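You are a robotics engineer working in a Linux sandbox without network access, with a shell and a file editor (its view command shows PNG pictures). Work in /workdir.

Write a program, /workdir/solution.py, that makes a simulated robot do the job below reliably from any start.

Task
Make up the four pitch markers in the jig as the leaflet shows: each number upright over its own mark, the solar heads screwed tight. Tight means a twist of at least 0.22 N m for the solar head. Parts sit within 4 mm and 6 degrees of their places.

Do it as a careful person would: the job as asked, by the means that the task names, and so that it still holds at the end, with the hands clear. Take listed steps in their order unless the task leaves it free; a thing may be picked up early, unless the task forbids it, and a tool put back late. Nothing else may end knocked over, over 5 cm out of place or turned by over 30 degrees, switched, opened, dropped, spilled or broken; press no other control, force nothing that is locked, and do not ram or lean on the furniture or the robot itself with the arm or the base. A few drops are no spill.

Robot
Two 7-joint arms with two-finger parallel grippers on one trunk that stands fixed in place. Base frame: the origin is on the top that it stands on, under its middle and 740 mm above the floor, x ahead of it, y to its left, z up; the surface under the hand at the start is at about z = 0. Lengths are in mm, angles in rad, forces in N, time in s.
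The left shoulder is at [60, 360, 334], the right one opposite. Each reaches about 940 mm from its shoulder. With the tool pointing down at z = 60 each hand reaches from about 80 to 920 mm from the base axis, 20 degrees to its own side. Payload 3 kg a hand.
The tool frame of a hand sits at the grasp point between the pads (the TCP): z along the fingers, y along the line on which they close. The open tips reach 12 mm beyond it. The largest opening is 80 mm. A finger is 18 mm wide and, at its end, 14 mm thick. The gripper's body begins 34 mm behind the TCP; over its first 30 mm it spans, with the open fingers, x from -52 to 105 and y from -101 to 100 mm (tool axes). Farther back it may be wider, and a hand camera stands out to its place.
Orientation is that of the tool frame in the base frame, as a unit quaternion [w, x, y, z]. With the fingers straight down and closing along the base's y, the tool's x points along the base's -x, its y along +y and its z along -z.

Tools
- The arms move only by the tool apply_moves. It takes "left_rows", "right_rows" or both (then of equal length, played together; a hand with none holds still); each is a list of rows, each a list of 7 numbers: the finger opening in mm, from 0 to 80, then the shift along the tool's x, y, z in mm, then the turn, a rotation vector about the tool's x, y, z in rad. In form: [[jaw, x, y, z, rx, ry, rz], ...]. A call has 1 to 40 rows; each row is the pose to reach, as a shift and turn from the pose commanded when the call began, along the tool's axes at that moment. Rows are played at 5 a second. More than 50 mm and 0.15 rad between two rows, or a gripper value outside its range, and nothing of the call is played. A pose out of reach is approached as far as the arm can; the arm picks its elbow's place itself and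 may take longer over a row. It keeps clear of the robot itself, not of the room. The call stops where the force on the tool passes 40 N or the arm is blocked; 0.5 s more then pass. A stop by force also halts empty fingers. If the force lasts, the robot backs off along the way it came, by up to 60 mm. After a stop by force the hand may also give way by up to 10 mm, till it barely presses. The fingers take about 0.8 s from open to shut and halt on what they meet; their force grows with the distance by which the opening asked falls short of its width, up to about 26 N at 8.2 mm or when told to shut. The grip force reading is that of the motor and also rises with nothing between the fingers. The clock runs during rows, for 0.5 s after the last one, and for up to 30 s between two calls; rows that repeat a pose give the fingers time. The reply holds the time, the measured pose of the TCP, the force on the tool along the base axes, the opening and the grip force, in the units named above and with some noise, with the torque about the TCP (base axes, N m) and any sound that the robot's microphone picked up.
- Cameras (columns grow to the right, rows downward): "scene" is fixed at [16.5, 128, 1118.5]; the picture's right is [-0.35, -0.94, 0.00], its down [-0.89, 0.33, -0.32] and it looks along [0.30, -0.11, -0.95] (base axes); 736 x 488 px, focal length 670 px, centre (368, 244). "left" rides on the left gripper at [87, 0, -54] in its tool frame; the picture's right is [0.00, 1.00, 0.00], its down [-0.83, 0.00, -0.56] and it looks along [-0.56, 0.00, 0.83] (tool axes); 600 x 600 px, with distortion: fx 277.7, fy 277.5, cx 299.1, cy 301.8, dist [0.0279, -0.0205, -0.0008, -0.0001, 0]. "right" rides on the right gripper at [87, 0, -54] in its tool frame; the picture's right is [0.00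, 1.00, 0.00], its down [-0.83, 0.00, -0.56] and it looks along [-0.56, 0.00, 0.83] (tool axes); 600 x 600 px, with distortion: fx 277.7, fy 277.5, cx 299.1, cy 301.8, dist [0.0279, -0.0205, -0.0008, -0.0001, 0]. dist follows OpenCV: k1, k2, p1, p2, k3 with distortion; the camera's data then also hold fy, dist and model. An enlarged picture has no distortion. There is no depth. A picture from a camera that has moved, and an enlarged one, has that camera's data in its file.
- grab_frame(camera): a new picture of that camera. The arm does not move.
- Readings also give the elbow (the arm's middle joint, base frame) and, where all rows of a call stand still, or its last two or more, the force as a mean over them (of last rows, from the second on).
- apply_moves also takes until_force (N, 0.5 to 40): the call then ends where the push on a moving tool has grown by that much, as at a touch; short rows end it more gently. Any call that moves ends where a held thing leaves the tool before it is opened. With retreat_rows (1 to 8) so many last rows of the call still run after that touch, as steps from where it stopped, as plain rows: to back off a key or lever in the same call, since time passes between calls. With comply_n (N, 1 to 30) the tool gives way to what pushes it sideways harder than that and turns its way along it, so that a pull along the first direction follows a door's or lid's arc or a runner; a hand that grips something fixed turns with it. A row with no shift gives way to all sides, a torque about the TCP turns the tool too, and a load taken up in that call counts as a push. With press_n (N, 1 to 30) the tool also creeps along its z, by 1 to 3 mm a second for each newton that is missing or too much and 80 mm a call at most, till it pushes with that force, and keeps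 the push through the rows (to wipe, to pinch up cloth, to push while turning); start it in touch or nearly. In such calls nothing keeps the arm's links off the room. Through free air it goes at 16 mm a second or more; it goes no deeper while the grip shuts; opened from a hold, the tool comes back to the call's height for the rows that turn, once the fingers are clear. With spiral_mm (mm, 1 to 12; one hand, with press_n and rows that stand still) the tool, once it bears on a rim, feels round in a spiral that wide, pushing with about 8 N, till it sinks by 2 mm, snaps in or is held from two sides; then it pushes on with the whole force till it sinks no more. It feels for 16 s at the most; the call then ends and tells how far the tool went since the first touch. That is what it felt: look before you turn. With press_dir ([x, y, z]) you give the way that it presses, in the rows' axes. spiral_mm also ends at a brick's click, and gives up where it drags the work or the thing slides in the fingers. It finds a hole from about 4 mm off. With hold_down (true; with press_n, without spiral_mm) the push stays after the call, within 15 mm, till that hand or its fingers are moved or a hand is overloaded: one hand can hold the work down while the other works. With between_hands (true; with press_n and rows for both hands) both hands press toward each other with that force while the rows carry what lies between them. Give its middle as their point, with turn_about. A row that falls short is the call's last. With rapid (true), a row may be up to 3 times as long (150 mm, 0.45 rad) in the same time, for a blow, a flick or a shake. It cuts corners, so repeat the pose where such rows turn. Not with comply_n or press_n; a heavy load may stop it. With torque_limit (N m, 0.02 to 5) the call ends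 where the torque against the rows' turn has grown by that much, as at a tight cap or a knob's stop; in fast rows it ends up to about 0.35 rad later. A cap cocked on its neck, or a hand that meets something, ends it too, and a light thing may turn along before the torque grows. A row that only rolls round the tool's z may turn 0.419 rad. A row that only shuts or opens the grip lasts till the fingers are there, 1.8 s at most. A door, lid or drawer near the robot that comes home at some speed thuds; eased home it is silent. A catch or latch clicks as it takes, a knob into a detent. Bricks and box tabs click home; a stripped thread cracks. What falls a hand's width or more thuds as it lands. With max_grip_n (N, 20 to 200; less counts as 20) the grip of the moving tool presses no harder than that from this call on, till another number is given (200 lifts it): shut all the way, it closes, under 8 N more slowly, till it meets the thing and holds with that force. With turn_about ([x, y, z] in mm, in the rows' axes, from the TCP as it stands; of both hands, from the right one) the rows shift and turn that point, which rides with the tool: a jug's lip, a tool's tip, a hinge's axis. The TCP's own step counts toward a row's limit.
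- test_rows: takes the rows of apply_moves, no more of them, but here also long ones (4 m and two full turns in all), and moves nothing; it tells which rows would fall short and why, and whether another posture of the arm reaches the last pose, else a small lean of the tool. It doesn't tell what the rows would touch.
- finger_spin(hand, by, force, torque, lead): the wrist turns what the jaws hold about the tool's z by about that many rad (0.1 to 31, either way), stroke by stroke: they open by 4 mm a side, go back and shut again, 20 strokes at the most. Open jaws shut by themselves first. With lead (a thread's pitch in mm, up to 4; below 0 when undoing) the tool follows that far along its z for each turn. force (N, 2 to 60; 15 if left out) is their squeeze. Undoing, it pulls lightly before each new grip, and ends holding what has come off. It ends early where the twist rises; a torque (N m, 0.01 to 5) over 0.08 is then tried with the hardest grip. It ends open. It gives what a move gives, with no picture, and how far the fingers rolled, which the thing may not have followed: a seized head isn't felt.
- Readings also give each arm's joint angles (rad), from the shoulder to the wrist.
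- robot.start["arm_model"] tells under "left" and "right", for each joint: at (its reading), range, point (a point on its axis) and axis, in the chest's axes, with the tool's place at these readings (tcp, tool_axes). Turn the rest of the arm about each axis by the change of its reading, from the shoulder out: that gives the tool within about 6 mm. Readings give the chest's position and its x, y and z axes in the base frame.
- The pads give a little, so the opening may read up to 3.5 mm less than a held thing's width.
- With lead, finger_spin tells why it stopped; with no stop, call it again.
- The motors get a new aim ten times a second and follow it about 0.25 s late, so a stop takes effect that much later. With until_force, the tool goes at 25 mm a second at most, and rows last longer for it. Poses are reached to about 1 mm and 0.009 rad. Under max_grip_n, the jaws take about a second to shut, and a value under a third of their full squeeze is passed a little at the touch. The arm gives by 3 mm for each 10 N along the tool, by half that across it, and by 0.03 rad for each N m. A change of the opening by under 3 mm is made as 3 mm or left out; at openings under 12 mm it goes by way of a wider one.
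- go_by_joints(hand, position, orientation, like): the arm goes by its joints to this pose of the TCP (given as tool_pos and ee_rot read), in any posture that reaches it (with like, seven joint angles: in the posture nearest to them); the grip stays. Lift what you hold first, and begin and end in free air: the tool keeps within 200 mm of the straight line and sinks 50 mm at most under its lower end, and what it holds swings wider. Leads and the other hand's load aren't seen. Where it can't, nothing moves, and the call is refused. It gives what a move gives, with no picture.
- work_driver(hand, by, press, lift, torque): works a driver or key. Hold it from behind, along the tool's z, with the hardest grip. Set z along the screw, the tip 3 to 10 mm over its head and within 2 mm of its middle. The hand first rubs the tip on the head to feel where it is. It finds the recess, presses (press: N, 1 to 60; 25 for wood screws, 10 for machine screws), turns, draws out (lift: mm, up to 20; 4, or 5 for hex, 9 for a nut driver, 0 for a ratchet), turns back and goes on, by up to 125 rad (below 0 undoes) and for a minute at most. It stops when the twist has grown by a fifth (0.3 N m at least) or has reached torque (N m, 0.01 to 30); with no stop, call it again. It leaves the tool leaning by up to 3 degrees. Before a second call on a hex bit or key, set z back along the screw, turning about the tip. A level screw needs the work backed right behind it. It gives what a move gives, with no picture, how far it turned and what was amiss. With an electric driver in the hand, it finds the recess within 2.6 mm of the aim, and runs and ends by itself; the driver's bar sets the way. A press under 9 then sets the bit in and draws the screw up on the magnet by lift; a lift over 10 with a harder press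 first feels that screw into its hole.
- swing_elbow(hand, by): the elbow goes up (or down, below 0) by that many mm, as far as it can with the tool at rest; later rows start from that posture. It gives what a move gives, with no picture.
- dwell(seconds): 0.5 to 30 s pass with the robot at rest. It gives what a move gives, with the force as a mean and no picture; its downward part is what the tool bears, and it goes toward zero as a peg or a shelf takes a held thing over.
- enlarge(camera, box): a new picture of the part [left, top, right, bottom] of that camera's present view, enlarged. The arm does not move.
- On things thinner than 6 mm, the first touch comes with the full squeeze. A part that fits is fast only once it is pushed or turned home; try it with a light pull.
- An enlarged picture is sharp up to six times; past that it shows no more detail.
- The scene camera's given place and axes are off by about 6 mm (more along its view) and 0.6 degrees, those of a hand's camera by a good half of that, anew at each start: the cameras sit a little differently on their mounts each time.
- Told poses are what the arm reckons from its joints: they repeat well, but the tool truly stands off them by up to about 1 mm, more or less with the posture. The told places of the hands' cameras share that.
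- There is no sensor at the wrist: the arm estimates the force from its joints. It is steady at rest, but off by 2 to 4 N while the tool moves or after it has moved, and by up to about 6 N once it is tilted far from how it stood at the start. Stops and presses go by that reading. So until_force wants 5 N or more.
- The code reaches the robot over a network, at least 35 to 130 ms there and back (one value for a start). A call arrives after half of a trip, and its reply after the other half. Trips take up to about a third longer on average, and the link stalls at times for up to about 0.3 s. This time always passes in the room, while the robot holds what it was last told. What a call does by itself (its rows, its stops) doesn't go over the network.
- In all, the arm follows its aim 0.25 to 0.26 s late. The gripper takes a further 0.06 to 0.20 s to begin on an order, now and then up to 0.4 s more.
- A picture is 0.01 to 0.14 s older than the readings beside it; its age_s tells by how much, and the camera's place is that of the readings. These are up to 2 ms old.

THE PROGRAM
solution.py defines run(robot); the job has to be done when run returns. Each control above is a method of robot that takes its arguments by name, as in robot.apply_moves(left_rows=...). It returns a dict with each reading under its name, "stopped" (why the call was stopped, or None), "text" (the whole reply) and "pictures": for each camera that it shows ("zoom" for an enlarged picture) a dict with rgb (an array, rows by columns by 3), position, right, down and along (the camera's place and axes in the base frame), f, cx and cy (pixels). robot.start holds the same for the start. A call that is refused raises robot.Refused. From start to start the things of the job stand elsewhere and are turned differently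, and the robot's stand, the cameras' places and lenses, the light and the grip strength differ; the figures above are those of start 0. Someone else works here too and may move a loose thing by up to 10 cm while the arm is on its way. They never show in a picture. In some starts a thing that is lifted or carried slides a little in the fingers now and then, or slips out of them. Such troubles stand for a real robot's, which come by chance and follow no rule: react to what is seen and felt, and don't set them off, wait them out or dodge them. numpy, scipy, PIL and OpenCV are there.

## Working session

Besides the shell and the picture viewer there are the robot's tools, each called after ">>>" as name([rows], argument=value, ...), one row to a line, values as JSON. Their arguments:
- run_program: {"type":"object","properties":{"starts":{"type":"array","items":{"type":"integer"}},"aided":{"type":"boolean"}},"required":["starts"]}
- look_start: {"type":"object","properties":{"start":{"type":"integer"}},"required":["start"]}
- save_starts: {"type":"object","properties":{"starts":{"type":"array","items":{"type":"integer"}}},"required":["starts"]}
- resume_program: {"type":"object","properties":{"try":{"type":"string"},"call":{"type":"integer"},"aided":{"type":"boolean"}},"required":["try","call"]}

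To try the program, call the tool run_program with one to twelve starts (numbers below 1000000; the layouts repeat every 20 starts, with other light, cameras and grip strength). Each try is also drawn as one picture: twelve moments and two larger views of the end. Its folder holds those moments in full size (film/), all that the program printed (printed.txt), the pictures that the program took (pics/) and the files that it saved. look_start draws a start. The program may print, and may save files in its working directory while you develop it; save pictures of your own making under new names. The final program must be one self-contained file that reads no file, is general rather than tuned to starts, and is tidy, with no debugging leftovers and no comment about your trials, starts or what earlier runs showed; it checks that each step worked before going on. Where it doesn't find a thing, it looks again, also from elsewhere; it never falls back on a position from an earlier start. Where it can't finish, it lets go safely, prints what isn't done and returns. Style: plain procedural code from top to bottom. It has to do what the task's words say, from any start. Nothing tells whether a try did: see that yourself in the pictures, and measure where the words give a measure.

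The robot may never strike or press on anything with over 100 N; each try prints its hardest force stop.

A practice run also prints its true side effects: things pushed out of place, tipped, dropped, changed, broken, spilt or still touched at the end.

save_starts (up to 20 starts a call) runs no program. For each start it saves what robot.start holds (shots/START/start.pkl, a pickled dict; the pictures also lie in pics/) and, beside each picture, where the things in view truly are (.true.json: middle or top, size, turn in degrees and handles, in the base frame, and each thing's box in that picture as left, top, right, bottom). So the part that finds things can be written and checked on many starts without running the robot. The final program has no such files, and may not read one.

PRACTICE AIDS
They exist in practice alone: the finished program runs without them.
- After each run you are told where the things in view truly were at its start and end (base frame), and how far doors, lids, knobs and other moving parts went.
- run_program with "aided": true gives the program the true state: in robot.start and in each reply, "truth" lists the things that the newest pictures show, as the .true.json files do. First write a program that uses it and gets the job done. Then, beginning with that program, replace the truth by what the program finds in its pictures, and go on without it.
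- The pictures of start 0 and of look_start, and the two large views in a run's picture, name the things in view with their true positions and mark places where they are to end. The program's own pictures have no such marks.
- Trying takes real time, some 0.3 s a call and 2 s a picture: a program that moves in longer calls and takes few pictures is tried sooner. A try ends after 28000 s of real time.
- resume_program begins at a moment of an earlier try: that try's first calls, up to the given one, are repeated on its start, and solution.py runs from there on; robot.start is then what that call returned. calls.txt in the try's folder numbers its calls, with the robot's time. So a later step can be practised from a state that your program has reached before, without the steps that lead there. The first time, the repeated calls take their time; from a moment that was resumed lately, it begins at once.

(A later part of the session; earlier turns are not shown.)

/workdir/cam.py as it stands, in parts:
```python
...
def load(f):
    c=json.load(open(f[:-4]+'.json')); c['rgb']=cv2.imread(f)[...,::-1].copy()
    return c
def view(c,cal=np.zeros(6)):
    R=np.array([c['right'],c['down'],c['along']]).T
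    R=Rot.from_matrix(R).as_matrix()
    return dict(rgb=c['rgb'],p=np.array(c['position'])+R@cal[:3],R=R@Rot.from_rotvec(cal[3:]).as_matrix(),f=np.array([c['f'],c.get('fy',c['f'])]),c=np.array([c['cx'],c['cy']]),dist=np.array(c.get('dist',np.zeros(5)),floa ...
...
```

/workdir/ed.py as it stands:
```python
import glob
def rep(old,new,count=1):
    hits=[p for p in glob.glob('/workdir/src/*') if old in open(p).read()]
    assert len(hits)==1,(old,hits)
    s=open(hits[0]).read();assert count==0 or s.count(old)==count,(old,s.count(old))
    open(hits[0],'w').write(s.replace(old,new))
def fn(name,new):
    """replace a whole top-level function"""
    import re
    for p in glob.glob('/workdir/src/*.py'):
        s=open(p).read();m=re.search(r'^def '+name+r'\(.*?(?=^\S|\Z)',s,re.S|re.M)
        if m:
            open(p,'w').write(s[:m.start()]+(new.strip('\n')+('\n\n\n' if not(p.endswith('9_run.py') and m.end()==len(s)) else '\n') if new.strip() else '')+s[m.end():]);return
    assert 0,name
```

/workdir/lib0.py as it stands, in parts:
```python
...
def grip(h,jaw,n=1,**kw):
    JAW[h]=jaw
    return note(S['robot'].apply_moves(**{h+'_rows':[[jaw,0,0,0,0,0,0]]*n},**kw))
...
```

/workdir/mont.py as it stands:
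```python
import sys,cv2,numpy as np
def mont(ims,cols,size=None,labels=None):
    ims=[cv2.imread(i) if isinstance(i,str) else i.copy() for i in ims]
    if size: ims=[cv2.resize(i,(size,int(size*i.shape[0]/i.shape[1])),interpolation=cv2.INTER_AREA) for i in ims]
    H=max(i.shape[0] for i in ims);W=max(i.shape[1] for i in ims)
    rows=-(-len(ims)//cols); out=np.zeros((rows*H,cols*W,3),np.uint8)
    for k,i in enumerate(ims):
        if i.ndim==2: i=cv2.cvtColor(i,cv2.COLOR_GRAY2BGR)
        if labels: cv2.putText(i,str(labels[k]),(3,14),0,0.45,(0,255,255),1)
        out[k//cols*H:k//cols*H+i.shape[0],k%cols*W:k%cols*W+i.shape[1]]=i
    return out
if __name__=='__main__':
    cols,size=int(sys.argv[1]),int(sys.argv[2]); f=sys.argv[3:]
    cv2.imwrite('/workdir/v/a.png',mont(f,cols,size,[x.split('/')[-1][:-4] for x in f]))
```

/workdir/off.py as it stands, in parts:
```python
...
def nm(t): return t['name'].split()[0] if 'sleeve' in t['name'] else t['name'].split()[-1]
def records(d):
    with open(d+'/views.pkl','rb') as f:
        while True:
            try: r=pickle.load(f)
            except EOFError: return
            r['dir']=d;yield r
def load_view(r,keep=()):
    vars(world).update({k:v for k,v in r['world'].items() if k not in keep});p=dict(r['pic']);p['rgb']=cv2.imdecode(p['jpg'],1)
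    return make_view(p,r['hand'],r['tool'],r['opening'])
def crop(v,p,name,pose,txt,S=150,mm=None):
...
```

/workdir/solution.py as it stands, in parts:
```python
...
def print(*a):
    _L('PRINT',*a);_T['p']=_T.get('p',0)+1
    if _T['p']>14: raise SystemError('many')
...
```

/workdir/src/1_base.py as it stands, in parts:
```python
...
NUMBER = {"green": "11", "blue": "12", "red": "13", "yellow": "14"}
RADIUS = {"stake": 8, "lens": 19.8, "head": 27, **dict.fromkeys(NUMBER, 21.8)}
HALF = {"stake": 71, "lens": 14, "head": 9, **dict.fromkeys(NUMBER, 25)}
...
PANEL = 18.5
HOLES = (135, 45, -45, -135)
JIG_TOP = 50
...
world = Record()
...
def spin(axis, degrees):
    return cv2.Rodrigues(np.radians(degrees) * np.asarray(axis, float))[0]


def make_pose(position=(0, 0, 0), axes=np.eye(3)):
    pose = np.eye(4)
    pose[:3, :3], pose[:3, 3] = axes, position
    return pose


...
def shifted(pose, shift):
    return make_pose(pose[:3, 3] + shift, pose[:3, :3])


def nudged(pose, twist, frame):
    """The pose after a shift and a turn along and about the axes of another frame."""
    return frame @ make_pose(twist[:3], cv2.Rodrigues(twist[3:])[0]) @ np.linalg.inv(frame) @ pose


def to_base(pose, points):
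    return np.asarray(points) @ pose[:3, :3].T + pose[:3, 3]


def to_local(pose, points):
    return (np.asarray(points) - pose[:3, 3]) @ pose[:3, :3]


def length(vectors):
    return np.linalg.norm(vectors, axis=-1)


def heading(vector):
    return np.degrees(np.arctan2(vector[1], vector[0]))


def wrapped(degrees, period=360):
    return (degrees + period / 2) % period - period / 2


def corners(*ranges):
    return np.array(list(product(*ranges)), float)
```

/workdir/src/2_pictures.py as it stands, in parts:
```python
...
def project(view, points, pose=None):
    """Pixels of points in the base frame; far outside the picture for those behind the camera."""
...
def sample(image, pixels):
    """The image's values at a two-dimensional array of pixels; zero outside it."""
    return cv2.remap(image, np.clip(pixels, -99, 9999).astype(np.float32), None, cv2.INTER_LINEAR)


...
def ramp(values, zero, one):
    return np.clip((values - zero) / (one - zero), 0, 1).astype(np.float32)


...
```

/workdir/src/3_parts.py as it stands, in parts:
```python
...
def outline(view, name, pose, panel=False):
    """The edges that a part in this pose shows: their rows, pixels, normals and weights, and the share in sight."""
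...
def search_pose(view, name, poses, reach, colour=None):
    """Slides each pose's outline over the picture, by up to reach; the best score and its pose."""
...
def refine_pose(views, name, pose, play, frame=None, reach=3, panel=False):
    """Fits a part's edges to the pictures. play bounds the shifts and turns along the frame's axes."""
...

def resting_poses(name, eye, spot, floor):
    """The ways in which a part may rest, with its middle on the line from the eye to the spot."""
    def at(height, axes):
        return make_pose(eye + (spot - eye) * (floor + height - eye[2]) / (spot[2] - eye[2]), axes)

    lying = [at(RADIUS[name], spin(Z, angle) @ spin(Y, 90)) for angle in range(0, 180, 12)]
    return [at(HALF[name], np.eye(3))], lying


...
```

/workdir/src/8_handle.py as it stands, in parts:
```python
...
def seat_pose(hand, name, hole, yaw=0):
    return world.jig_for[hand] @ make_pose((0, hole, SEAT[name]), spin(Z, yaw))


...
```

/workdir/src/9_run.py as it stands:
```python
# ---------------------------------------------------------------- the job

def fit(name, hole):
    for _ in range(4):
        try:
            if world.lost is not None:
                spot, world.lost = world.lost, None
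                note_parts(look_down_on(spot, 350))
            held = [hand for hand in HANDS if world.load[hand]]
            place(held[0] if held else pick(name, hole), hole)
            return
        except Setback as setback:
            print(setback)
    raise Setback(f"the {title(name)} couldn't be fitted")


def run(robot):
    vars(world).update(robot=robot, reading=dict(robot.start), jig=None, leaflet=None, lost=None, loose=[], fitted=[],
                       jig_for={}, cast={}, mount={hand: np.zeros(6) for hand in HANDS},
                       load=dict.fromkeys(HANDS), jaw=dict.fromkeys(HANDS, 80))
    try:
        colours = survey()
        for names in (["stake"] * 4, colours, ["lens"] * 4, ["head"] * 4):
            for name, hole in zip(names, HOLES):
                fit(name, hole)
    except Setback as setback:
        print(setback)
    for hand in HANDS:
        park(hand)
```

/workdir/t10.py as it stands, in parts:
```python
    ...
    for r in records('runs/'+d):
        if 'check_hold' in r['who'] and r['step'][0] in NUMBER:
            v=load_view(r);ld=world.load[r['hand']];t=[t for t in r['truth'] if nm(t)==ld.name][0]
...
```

View /workdir/v/a.png

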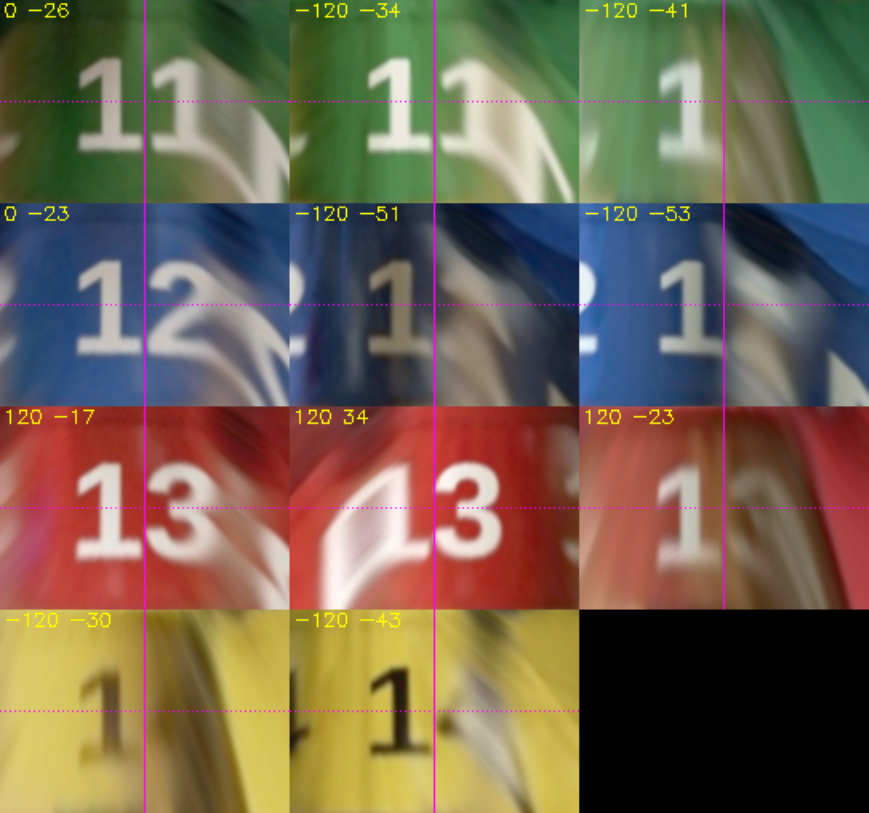

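```bash
cd /workdir && export OMP_NUM_THREADS=1 && cat > e1.py <<'E'
from ed import *
rep('''HOLES = (135''','''STROKES = {  # each digit as one line, from its middle
    "1": ((-5, 5.7), (0.7, 9), (0.7, -9), (-5.2, -9), (6.2, -9)),
    "2": ((-5.3, 5.5), (-3.5, 8.2), (0, 9.2), (3.5, 8.2), (5, 5), (4, 1.5), (-3, -4.5), (-5.7, -9), (5.8, -9)),
    "3": ((-5.3, 6), (-3, 8.6), (0, 9.2), (3.5, 8.3), (5, 5), (3.5, 1.5), (-0.5, 0.2), (4, -1.2), (5.4, -4.7),
          (3.7, -8.3), (0, -9.3), (-3.5, -8.5), (-5.7, -5.7)),
    "4": ((3.6, -9), (3.6, 9), (2, 9), (-6.6, -4.6), (7, -4.6))}
HOLES = (135''')
rep('''def resting_poses(''','''def best_turn(ink, weights, pattern):
    """How well, at best, a ring of samples a degree apart matches a pattern, and the turn in degrees for that."""
    weights = weights / (weights.sum() + 1e-9)
    ink = ink - (weights * ink).sum()

    def turned_sums(first, second):
        return np.fft.irfft((np.fft.rfft(first) * np.fft.rfft(second).conj()).sum(0))

    spread = turned_sums(weights, pattern ** 2) - turned_sums(weights, pattern) ** 2
    matches = turned_sums(weights * ink, pattern) / np.sqrt(abs(spread) * (weights * ink ** 2).sum() + 1e-6)
    return matches.max(), matches.argmax()


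def read_number(view, name, pose):
    """The sleeve's pose with an upright number on its -x side, and by how much that beats the other way up."""
    degree = np.radians(RADIUS[name])
    pattern = np.zeros((81, 120), np.uint8)
    for digit, place in zip(NUMBER[name], (-8.6, 8.6)):
        line = np.add(STROKES[digit], (place, 0)) / degree + (60, 40)
        cv2.polylines(pattern, [np.round(line).astype(np.int32)], False, 1, 9)
    pattern = cv2.GaussianBlur(np.tile(pattern, 3).astype(float), (0, 0), 2)
    normals = np.array([spin(Z, angle)[:, 0] for angle in range(360)])
    readings = []
    for way_up in (pose, flipped(pose)):
        options = []
        for lift in (-1.5, 0, 1.5):
            points = to_base(way_up, RADIUS[name] * normals + (np.arange(-40, 41)[:, None, None] * degree + lift) * Z)
            rays, pixels = view.pose[:3, 3] - points, project(view, points)
            facing = (rays * (normals @ way_up[:3, :3].T)).sum(2) / length(rays)
            weights = ramp(facing, 0.1, 0.5) * sample(view.free, pixels)
            colours = sample(view.log, pixels)
            ink = -colours[..., 0] if name == "yellow" else colours.min(2)
            ink = ink - (ink[:6].mean(0) + ink[-6:].mean(0)) / 2
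            options.append(best_turn(ink, weights, pattern))
        match, turn = max(options)
        readings.append((match, way_up @ make_pose(axes=spin(Z, turn))))
    (worse, _), (better, pose) = sorted(readings, key=lambda reading: reading[0])
    return pose, better, worse


def resting_poses(''')
rep('''def nudged(''','''def flipped(pose):
    return pose @ make_pose(axes=spin(X, 180))


def nudged(''')
E
python3 e1.py; cat > t11.py <<'E'
from off import *
R=[]
for d in ['012_start0','012_start2','012_start3','017_start4','017_start7']:
    for r in records('runs/'+d):
        if not r['step']: continue
        v=load_view(r)
        for t in r['truth']:
            n=nm(t)
            if n in NUMBER and t['tilt']<3:
                pose=make_pose(t['centre'])
                if outline(v,n,pose)[3].sum()<.6: continue
                pose=refine_pose([v],n,pose,(3,3,0,0,0,0))
                p,b,w=read_number(v,n,pose);ray=v.pose[:3,3]-pose[:3,3]
                R.append((round(np.degrees(np.arcsin(ray[2]/length(ray)))),round(length(ray)),n,d[-6:],r['who'][-3],round(p[2,2]),round(wrapped(heading(-p[:3,0])-t['yaw']+90,120)),round(b,2),round(b-w,2)))
print(len(R))
for r in sorted(R)[::2]: print(*r)
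E
python3 t11.py
```

```text
208
5 774 red start0 look 1 24 0.3 0.13
7 411 red start7 look 1 -60 0.37 0.11
8 360 red start7 look 1 -12 0.18 0.01
8 536 red start3 look 1 4 0.62 0.15
8 603 yellow start3 look 1 -2 0.72 0.27
9 465 yellow start0 look 1 0 0.78 0.2
9 480 yellow start4 look 1 -53 0.37 0.19
9 655 yellow start3 look 1 -1 0.73 0.26
10 575 yellow start3 look 1 -2 0.78 0.25
11 390 green start2 look 1 -15 0.47 0.09
11 538 yellow start2 look 1 -5 0.66 0.21
12 357 red start2 look -1 45 0.22 0.04
12 361 green start2 look 1 0 0.83 0.13
12 425 green start7 look 1 -5 0.14 0.01
12 512 red start3 look 1 -2 0.79 0.15
13 340 blue start4 look 1 -4 0.54 0.11
13 360 blue start2 look 1 -2 0.8 0.21
13 384 red start7 look -1 60 0.29 0.01
13 441 green start7 look -1 37 0.29 0.05
14 303 green start0 look 1 -1 0.9 0.13
14 455 green start2 look 1 1 0.85 0.11
15 308 red start2 look 1 -1 0.9 0.32
15 389 yellow start0 look 1 -1 0.84 0.29
16 276 blue start3 look 1 -1 0.85 0.26
16 334 red start7 look 1 -1 0.9 0.29
17 259 blue start4 look 1 -1 0.74 0.31
17 276 blue start3 look -1 9 0.22 0.12
17 342 blue start7 look 1 0 0.88 0.31
17 373 green start2 look 1 -1 0.88 0.13
18 327 blue start3 look -1 45 0.31 0.16
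19 331 green start2 look 1 0 0.87 0.14
19 332 blue start2 look 1 -2 0.82 0.23
19 345 green start7 look 1 2 0.8 0.09
20 314 blue start4 look 1 -1 0.86 0.28
22 296 red start7 look -1 -8 0.2 0.0
24 254 blue start3 look 1 32 0.37 0.06
24 256 blue start3 look 1 -1 0.85 0.27
25 241 blue start0 look 1 -55 0.36 0.08
26 244 red start4 look 1 -1 0.95 0.37
27 232 blue start2 look 1 -1 0.89 0.28
27 236 blue start4 look 1 0 0.9 0.34
29 209 blue start0 look 1 51 0.23 0.14
29 306 red start4 look 1 3 0.53 0.07
29 397 yellow start4 look 1 1 0.81 0.27
33 341 blue start7 look 1 -1 0.85 0.24
34 184 green start3 look 1 -2 0.9 0.17
35 315 blue start7 look 1 -1 0.91 0.27
36 114 blue start7 look 1 1 0.92 0.32
36 309 green start4 look 1 -1 0.9 0.19
38 300 yellow start7 look 1 0 0.88 0.31
39 117 green start3 look 1 0 0.94 0.2
39 294 red start7 look 1 -1 0.94 0.32
40 218 blue start4 look 1 -2 0.87 0.29
41 113 red start3 look 1 0 0.91 0.39
41 118 red start4 look 1 -1 0.87 0.31
41 267 green start3 look 1 -3 0.87 0.17
43 325 yellow start7 look 1 1 0.86 0.26
44 229 yellow start7 look 1 -1 0.86 0.29
44 330 blue start3 look 1 -2 0.77 0.18
45 237 green start7 look 1 0 0.95 0.19
45 281 yellow start4 look 1 0 0.88 0.34
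46 187 green start3 look 1 -1 0.95 0.18
47 195 blue start3 look 1 -1 0.92 0.39
47 244 blue start4 look 1 -2 0.84 0.24
49 369 red start4 look 1 -1 0.91 0.28
50 197 green start3 look 1 -1 0.92 0.2
50 198 red start3 look 1 -2 0.87 0.29
50 199 blue start3 look 1 -1 0.88 0.31
50 237 blue start7 look 1 -1 0.86 0.27
50 310 yellow start4 look 1 0 0.85 0.35
51 195 red start3 look 1 -1 0.88 0.25
51 286 red start7 look 1 -1 0.9 0.32
52 196 red start3 look 1 -1 0.88 0.24
53 250 red start4 look 1 -1 0.91 0.33
54 219 green start3 look 1 -1 0.92 0.17
55 222 yellow start4 look 1 0 0.84 0.21
55 285 yellow start7 look 1 -1 0.86 0.3
56 164 green start3 look 1 -1 0.91 0.18
56 257 blue start7 look 1 -1 0.87 0.32
57 170 green start3 look 1 0 0.87 0.15
57 282 red start4 look 1 -1 0.87 0.29
58 166 blue start4 look 1 0 0.86 0.27
58 172 green start7 look 1 -1 0.93 0.19
58 178 yellow start4 look 1 -1 0.87 0.31
59 166 red start3 look 1 -2 0.86 0.35
59 173 blue start4 look 1 1 0.73 0.28
59 175 red start3 look 1 -14 0.27 0.09
59 179 green start3 look 1 0 0.9 0.21
60 174 yellow start7 look 1 1 0.72 0.19
61 174 yellow start3 look 1 -2 0.8 0.19
61 175 blue start3 look 1 -1 0.83 0.35
61 184 red start7 look 1 -14 0.27 0.08
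62 182 red start7 look 1 -1 0.83 0.33
63 124 red start7 look 1 0 0.9 0.36
65 161 blue start7 look 1 -2 0.9 0.49
65 294 red start7 look 1 1 0.86 0.28
67 174 blue start7 look 1 50 0.24 0.09
67 213 red start4 look 1 0 0.83 0.33
68 300 green start4 look 1 -1 0.83 0.21
70 249 red start4 look 1 0 0.75 0.33
73 189 green start7 look 1 0 0.67 0.2
74 192 yellow start3 look 1 0 0.59 0.07
79 160 green start7 look -1 48 0.0 0.0
81 164 yellow start3 look -1 45 0.0 0.0
```

```bash
cd /workdir && export OMP_NUM_THREADS=1 && cat > t12.py <<'E'
from off import *
ims=[];sp=np.arange(-32,32,.4)
for d in ['012_start0','012_start2','012_start3','017_start4','017_start7']:
    c=[]
    for r in records('runs/'+d):
        if not r['step']: continue
        v=load_view(r)
        for t in r['truth']:
            if nm(t)=='head':
                pose=make_pose(t['centre'],spin(Z,t['yaw']));ray=v.pose[:3,3]-pose[:3,3]
                if ray[2]<.6*length(ray) or outline(v,'head',pose)[3].sum()<.8: continue
                P=to_base(pose,corners(sp,sp,(9.5,))).reshape(len(sp),len(sp),3)
                c.append((length(ray),(255*(sample(v.rgb,project(v,P))[...,::-1]/255)**.6).astype(np.uint8)))
    c=[x[1] for x in sorted(c,key=lambda x:x[0])[:5]];ims.append(np.hstack(c+[np.zeros((160,160,3),np.uint8)]*(5-len(c))))
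cv2.imwrite('v/a.png',np.vstack(ims))
E
python3 t12.py
```

```text
(no output)
```

View /workdir/v/a.png

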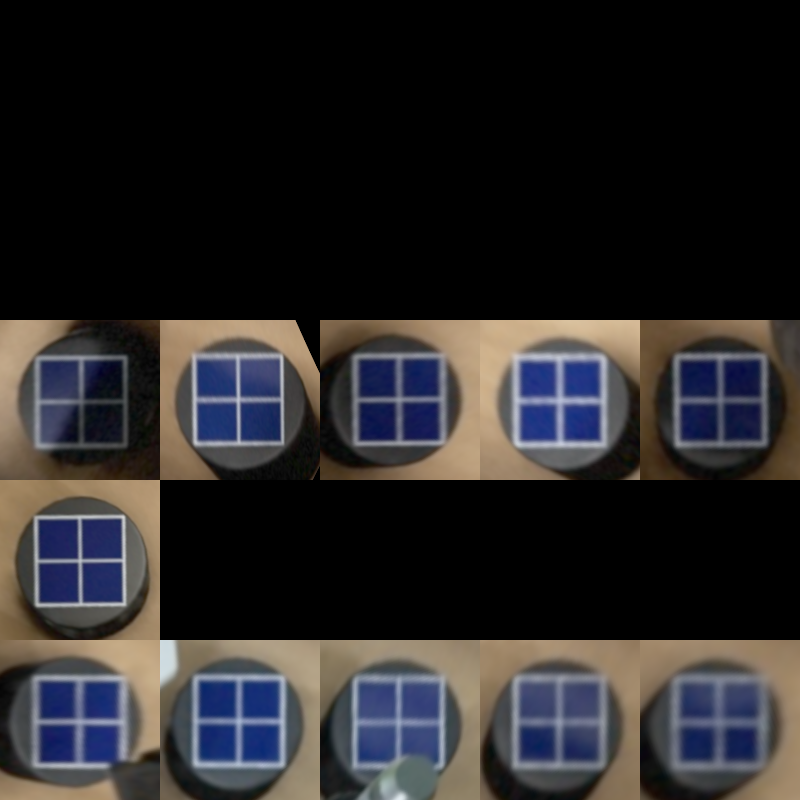

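```bash
cd /workdir && export OMP_NUM_THREADS=1 && cat > t13.py <<'E'
from off import *
ims=[];seen=set()
rs=list(records('runs/017_start4'))
for r in rs:
    for t in r['truth']:
        if nm(t) not in HALF and t['name'] not in seen: seen.add(t['name']);print(t)
st=[t for t in rs[0]['truth'] if nm(t)=='stake'];print([t['centre'] for t in st])
c=np.mean([t['centre'] for t in st],0);F=make_pose(c*(1,1,0),spin(Z,22))
r=[r for r in rs if r['step']==('stake',-135) and 'pick' in r['who']][0];v=load_view(r)
g=lambda a:(255*(a[...,::-1]/255)**.6).astype(np.uint8).copy()
im=g(v.rgb)
for s in(-45,45):
  for p in to_base(F,corners((s-5,s+5),np.arange(-105,106,5),(29,))): cv2.circle(im,tuple(project(v,p).round().astype(int)),1,(0,255,0))
for p in to_base(F,corners((-55,55),np.arange(-105,106,5),(6,))): cv2.circle(im,tuple(project(v,p).round().astype(int)),1,(255,255,0))
x,y=np.meshgrid(np.arange(1000,-500,-2.5),np.arange(1100,-1100,-2.5),indexing='ij');G=np.stack([x,y,0*x],-1);tot=0;n=1e-3
for r in rs:
    if r['step']: break
    v=load_view(r);px=project(v,G);w=sample(v.free,px)[...,None]*(to_local(v.pose,G)[...,2:]>50)*((v.pose[2,3]/length(G-v.pose[:3,3]))**8)[...,None];tot=tot+w*sample(v.rgb,px);n=n*1+w
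print(world.jig[:3,3])
cv2.imwrite('v/a.png',np.hstack([im,g(tot/(n-1e-3+1e-9))]))
E
python3 t13.py
```

```text
{'name': 'stake cradle', 'centre': [461.0, 354.0, 14.0], 'size': [200.0, 120.0, 27.0], 'yaw': -67.0, 'tilt': 0, 'foot_top_z': [0.0, 27.0]}
[[433.0, 424.0, 28.0], [452.0, 377.0, 28.0], [471.0, 331.0, 28.0], [490.0, 285.0, 28.0]]
[373.92659222 -20.03750299  49.98620342]
```

View /workdir/v/a.png

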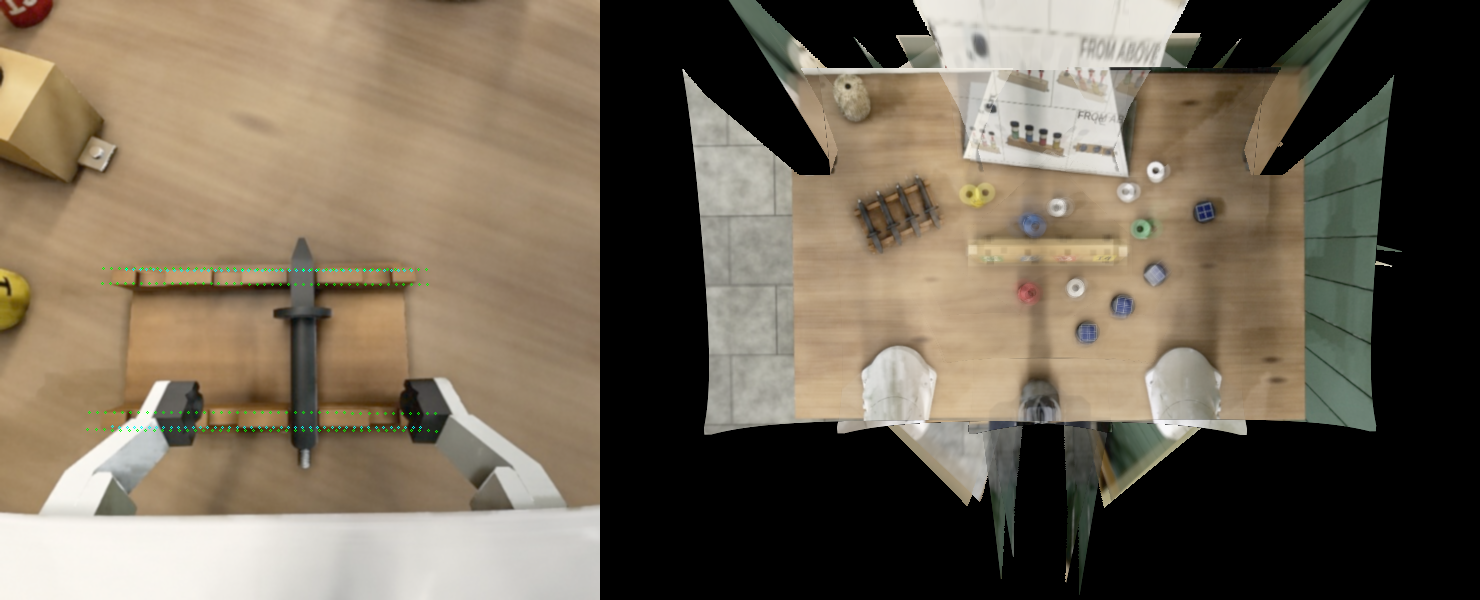

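```bash
cd /workdir && export OMP_NUM_THREADS=1 && cat > t14.py <<'E'
from off import *
def slid(view,name,hold,grip):
    poses=[grip@make_pose((x,0,z),spin(Y,a))@hold for a in range(-24,25,6) for z in (0,) for x in (0,)]
    poses=[shifted(p,dz*Z) for p in poses for dz in range(-15,10,3)]
    s,p=search_pose(view,name,poses,10)
    h=np.linalg.inv(grip)@p;h[1,3]=0
    p=refine_pose([view],name,grip@h,(5,.3,5,.005,.15,.005),grip)
    return search_pose(view,name,[p],0)[0],p
g=np.random.default_rng(0);pos={};neg={}
for d in ['012_start0','012_start2','012_start3','017_start4','017_start7']:
    for r in records('runs/'+d):
        if 'check_hold' in r['who']:
            v=load_view(r);ld=world.load[r['hand']];T=r['tool'];n=ld.name
            t=min((t for t in r['truth'] if nm(t)==n),key=lambda t:length(t['centre']-T[:3,3]))
            e=lambda p:(np.round(to_local(T,p[:3,3])-to_local(T,t['centre']),1)[[0,2]].tolist(),round(np.degrees(np.arccos(p[2,2])),1))
            p0=T@ld.hold;p1=refine_pose([v],n,p0,(3,.5,3,.005,.1,.005),T);t0=time.time()
            s2,p2=slid(v,n,make_pose((g.uniform(-5,5),0,g.uniform(-8,2)),spin(Y,g.uniform(-15,15)))@ld.hold,T)
            if g.random()<.6 or max(map(abs,e(p2)[0]))>2: print(d[-6:],n,t['tilt'],*e(p0),'|',round(search_pose(v,n,[p1],0)[0],2),*e(p1),'|',round(s2,2),*e(p2),round(time.time()-t0,1),np.round(read_number(v,n,p1)[1:],2) if n in NUMBER else '')
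        elif 'place' in r['who']:
            v=load_view(r);n,h=r['step']
            for n,out in ((n,pos),({'stake':[*NUMBER][HOLES.index(h)],'lens':'head'}.get(n,'lens'),neg)):
                s=seat_pose(r['hand'],n,h);p=refine_pose([v],n,s,(.5,.5,5,0,0,0))
                out.setdefault('sleeve' if n in NUMBER else n,[]).append(f"{search_pose(v,n,[p],0)[0]:.2f}/{(p-s)[2,3]:.1f}")
for o in pos,neg:
    for k in o: print(k,*o[k])
E
python3 t14.py
```

```text
start0 stake 1 [-0.0, -0.3] 0.2 | 0.55 [-0.9, 0.9] 0.5 | 0.55 [-0.9, 0.9] 0.6 0.3 
start0 stake 0 [0.2, 0.6] 0.4 | 0.53 [-0.2, 0.7] 0.4 | 0.54 [5.8, 0.2] 9.2 0.3 
start0 stake 1 [-0.1, 0.4] 0.1 | 0.49 [0.2, 1.6] 1.9 | 0.52 [7.1, -4.5] 13.8 0.3 
start2 stake 0 [-0.2, 0.3] 0.1 | 0.54 [-1.5, 2.2] 0.5 | 0.45 [2.8, 2.1] 6.2 0.3 
start2 stake 0 [0.5, 0.8] 0.3 | 0.54 [-0.9, 1.9] 0.7 | 0.55 [-1.0, 2.1] 0.8 0.3 
start2 stake 0 [0.1, 0.4] 0.1 | 0.53 [-0.8, 1.1] 0.3 | 0.52 [-4.9, 3.8] 7.1 0.3 
start2 stake 1 [0.9, 0.7] 0.2 | 0.53 [-0.4, 1.9] 0.4 | 0.54 [-0.7, 2.5] 0.5 0.3 
start3 stake 0 [-0.4, 0.4] 0.1 | 0.58 [-1.7, 2.9] 1.2 | 0.57 [-1.4, 2.4] 0.8 0.3 
start3 stake 0 [0.1, -0.1] 0.1 | 0.44 [-0.6, 0.8] 0.2 | 0.51 [-0.1, 6.1] 1.1 0.3 
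start3 stake 0 [-0.4, 0.1] 0.1 | 0.57 [-1.1, 1.3] 0.1 | 0.56 [-1.2, 1.5] 0.2 0.4 
start3 stake 0 [-0.6, 0.4] 0.3 | 0.56 [-1.6, 1.4] 0.4 | 0.56 [-1.2, 0.8] 0.6 0.3 
start3 blue 0 [1.3, -0.4] 0.4 | 0.69 [0.6, -0.5] 0.4 | 0.69 [0.7, -0.5] 0.5 0.2 [0.91 0.57]
start3 red 0 [0.5, 0.0] 0.3 | 0.73 [0.4, -0.4] 0.7 | 0.73 [0.4, -0.4] 0.7 0.2 [0.9  0.54]
start3 yellow 0 [-0.3, -0.2] 0.0 | 0.86 [1.0, -0.2] 0.6 | 0.86 [1.1, -0.2] 0.5 0.2 [0.84 0.66]
start3 lens 0 [0.3, -0.7] 0.1 | 0.65 [1.2, -0.7] 0.6 | 0.65 [1.3, -0.8] 0.5 0.2 
start3 lens 0 [0.8, -0.0] 0.4 | 0.65 [1.5, -0.9] 0.8 | 0.65 [1.5, -0.9] 0.8 0.2 
start4 stake 0 [0.2, 0.3] 0.3 | 0.51 [-1.2, 1.8] 0.5 | 0.49 [2.2, 5.4] 6.0 0.3 
start4 stake 1 [0.0, -0.3] 0.1 | 0.53 [-0.8, 0.7] 0.3 | 0.52 [7.5, -8.0] 26.7 0.3 
start4 stake 0 [0.4, -0.4] 0.5 | 0.53 [-0.2, 0.6] 0.5 | 0.51 [-4.3, 3.3] 7.3 0.4 
start4 stake 0 [0.6, 0.2] 0.1 | 0.54 [-0.3, 1.0] 0.0 | 0.56 [-0.9, 2.2] 0.8 0.4 
start7 stake 1 [0.6, 1.1] 0.4 | 0.55 [0.0, 1.2] 1.3 | 0.6 [-4.9, 4.2] 7.5 0.3 
start7 stake 0 [-1.2, 0.1] 0.4 | 0.22 [-2.0, 1.1] 1.0 | 0.21 [-0.1, -7.6] 4.6 0.3 
start7 stake 0 [0.1, 0.3] 0.3 | 0.57 [-0.4, 2.1] 0.4 | 0.58 [11.6, 14.2] 17.0 0.3 
start7 stake 0 [-1.1, 0.4] 0.2 | 0.55 [-1.4, 2.1] 0.0 | 0.53 [-0.2, -0.9] 2.7 0.3 
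start7 green 0 [-0.7, 0.2] 0.1 | 0.87 [-0.0, -0.1] 0.3 | 0.87 [-0.0, -0.0] 0.2 0.2 [0.92 0.64]
start7 blue 0 [-0.6, 0.1] 0.2 | 0.65 [0.1, -0.1] 0.5 | 0.65 [0.2, -0.2] 0.5 0.2 [0.92 0.59]
start7 red 0 [-0.6, 0.1] 0.4 | 0.81 [-0.1, 0.2] 0.3 | 0.79 [-3.3, 0.8] 2.8 0.2 [0.89 0.53]
start7 yellow 0 [-0.1, -0.2] 0.3 | 0.89 [1.3, -0.8] 0.5 | 0.88 [1.4, -0.8] 0.5 0.2 [0.82 0.58]
start7 lens 0 [0.5, 0.0] 0.1 | 0.84 [0.7, -0.5] 0.8 | 0.84 [0.7, -0.5] 0.8 0.2 
start7 lens 0 [0.1, 0.2] 0.2 | 0.8 [2.6, -1.6] 1.3 | 0.8 [2.7, -1.7] 1.4 0.2 
stake 0.63/-0.7 0.60/-0.6 0.56/-0.5 0.67/-1.2 0.60/-0.4 0.53/0.3 0.58/-0.8 0.63/-0.4 0.52/-0.3 0.69/-0.3 0.66/-0.2 0.64/-0.2 0.60/-0.6 0.58/-0.4 0.60/-1.0 0.63/-0.2 0.92/-2.1 0.50/0.7 0.48/0.4
sleeve 0.81/-0.1 0.72/0.3 0.81/0.4 0.80/2.0 0.78/0.8 0.71/0.4 0.80/0.7 0.90/0.5 0.70/0.8 0.89/0.3 0.82/1.0
lens 0.80/1.1 0.85/1.6 0.86/1.5 0.84/1.9 0.84/1.8 0.99/3.6 0.83/1.5
sleeve 0.01/0.4 0.00/0.9 0.00/0.7 0.01/-3.4 0.00/1.0 0.00/-2.9 0.00/-3.2 0.01/-3.2 0.00/-3.4 0.00/-2.7 0.00/-3.3 0.05/-2.9 0.00/0.7 0.00/0.9 0.00/0.3 0.00/1.2 0.00/1.3 0.00/0.4 0.00/0.2
lens 0.00/-3.8 0.00/-2.9 0.00/0.8 0.00/-14.3 0.00/-3.7 0.00/-4.1 0.00/-3.4 0.00/-3.9 0.00/-3.8 0.00/-12.1 0.00/-3.8
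head 0.16/0.3 0.17/-1.1 0.25/5.0 0.13/-7.3 0.06/-0.2 0.00/-5.5 0.10/3.3
```

```bash
cd /workdir && export OMP_NUM_THREADS=1 && cat > t15.py <<'E'
from off import *
ims=[]
for d,ks in [('012_start0',(1,)),('017_start4',(1,)),('017_start7',(1,2,6,10))]:
    rs=[r for r in records('runs/'+d) if 'check_hold' in r['who']]
    for k in ks:
        r=rs[k];v=load_view(r);ld=world.load[r['hand']];p=r['tool']@ld.hold
        ims.append(crop(v,p[:3,3],ld.name,p,d,400,70 if ld.name=='stake' else 45))
cv2.imwrite('v/a.png',np.vstack([np.hstack(ims[:3]),np.hstack(ims[3:])]))
E
python3 t15.py
```

```text
(no output)
```

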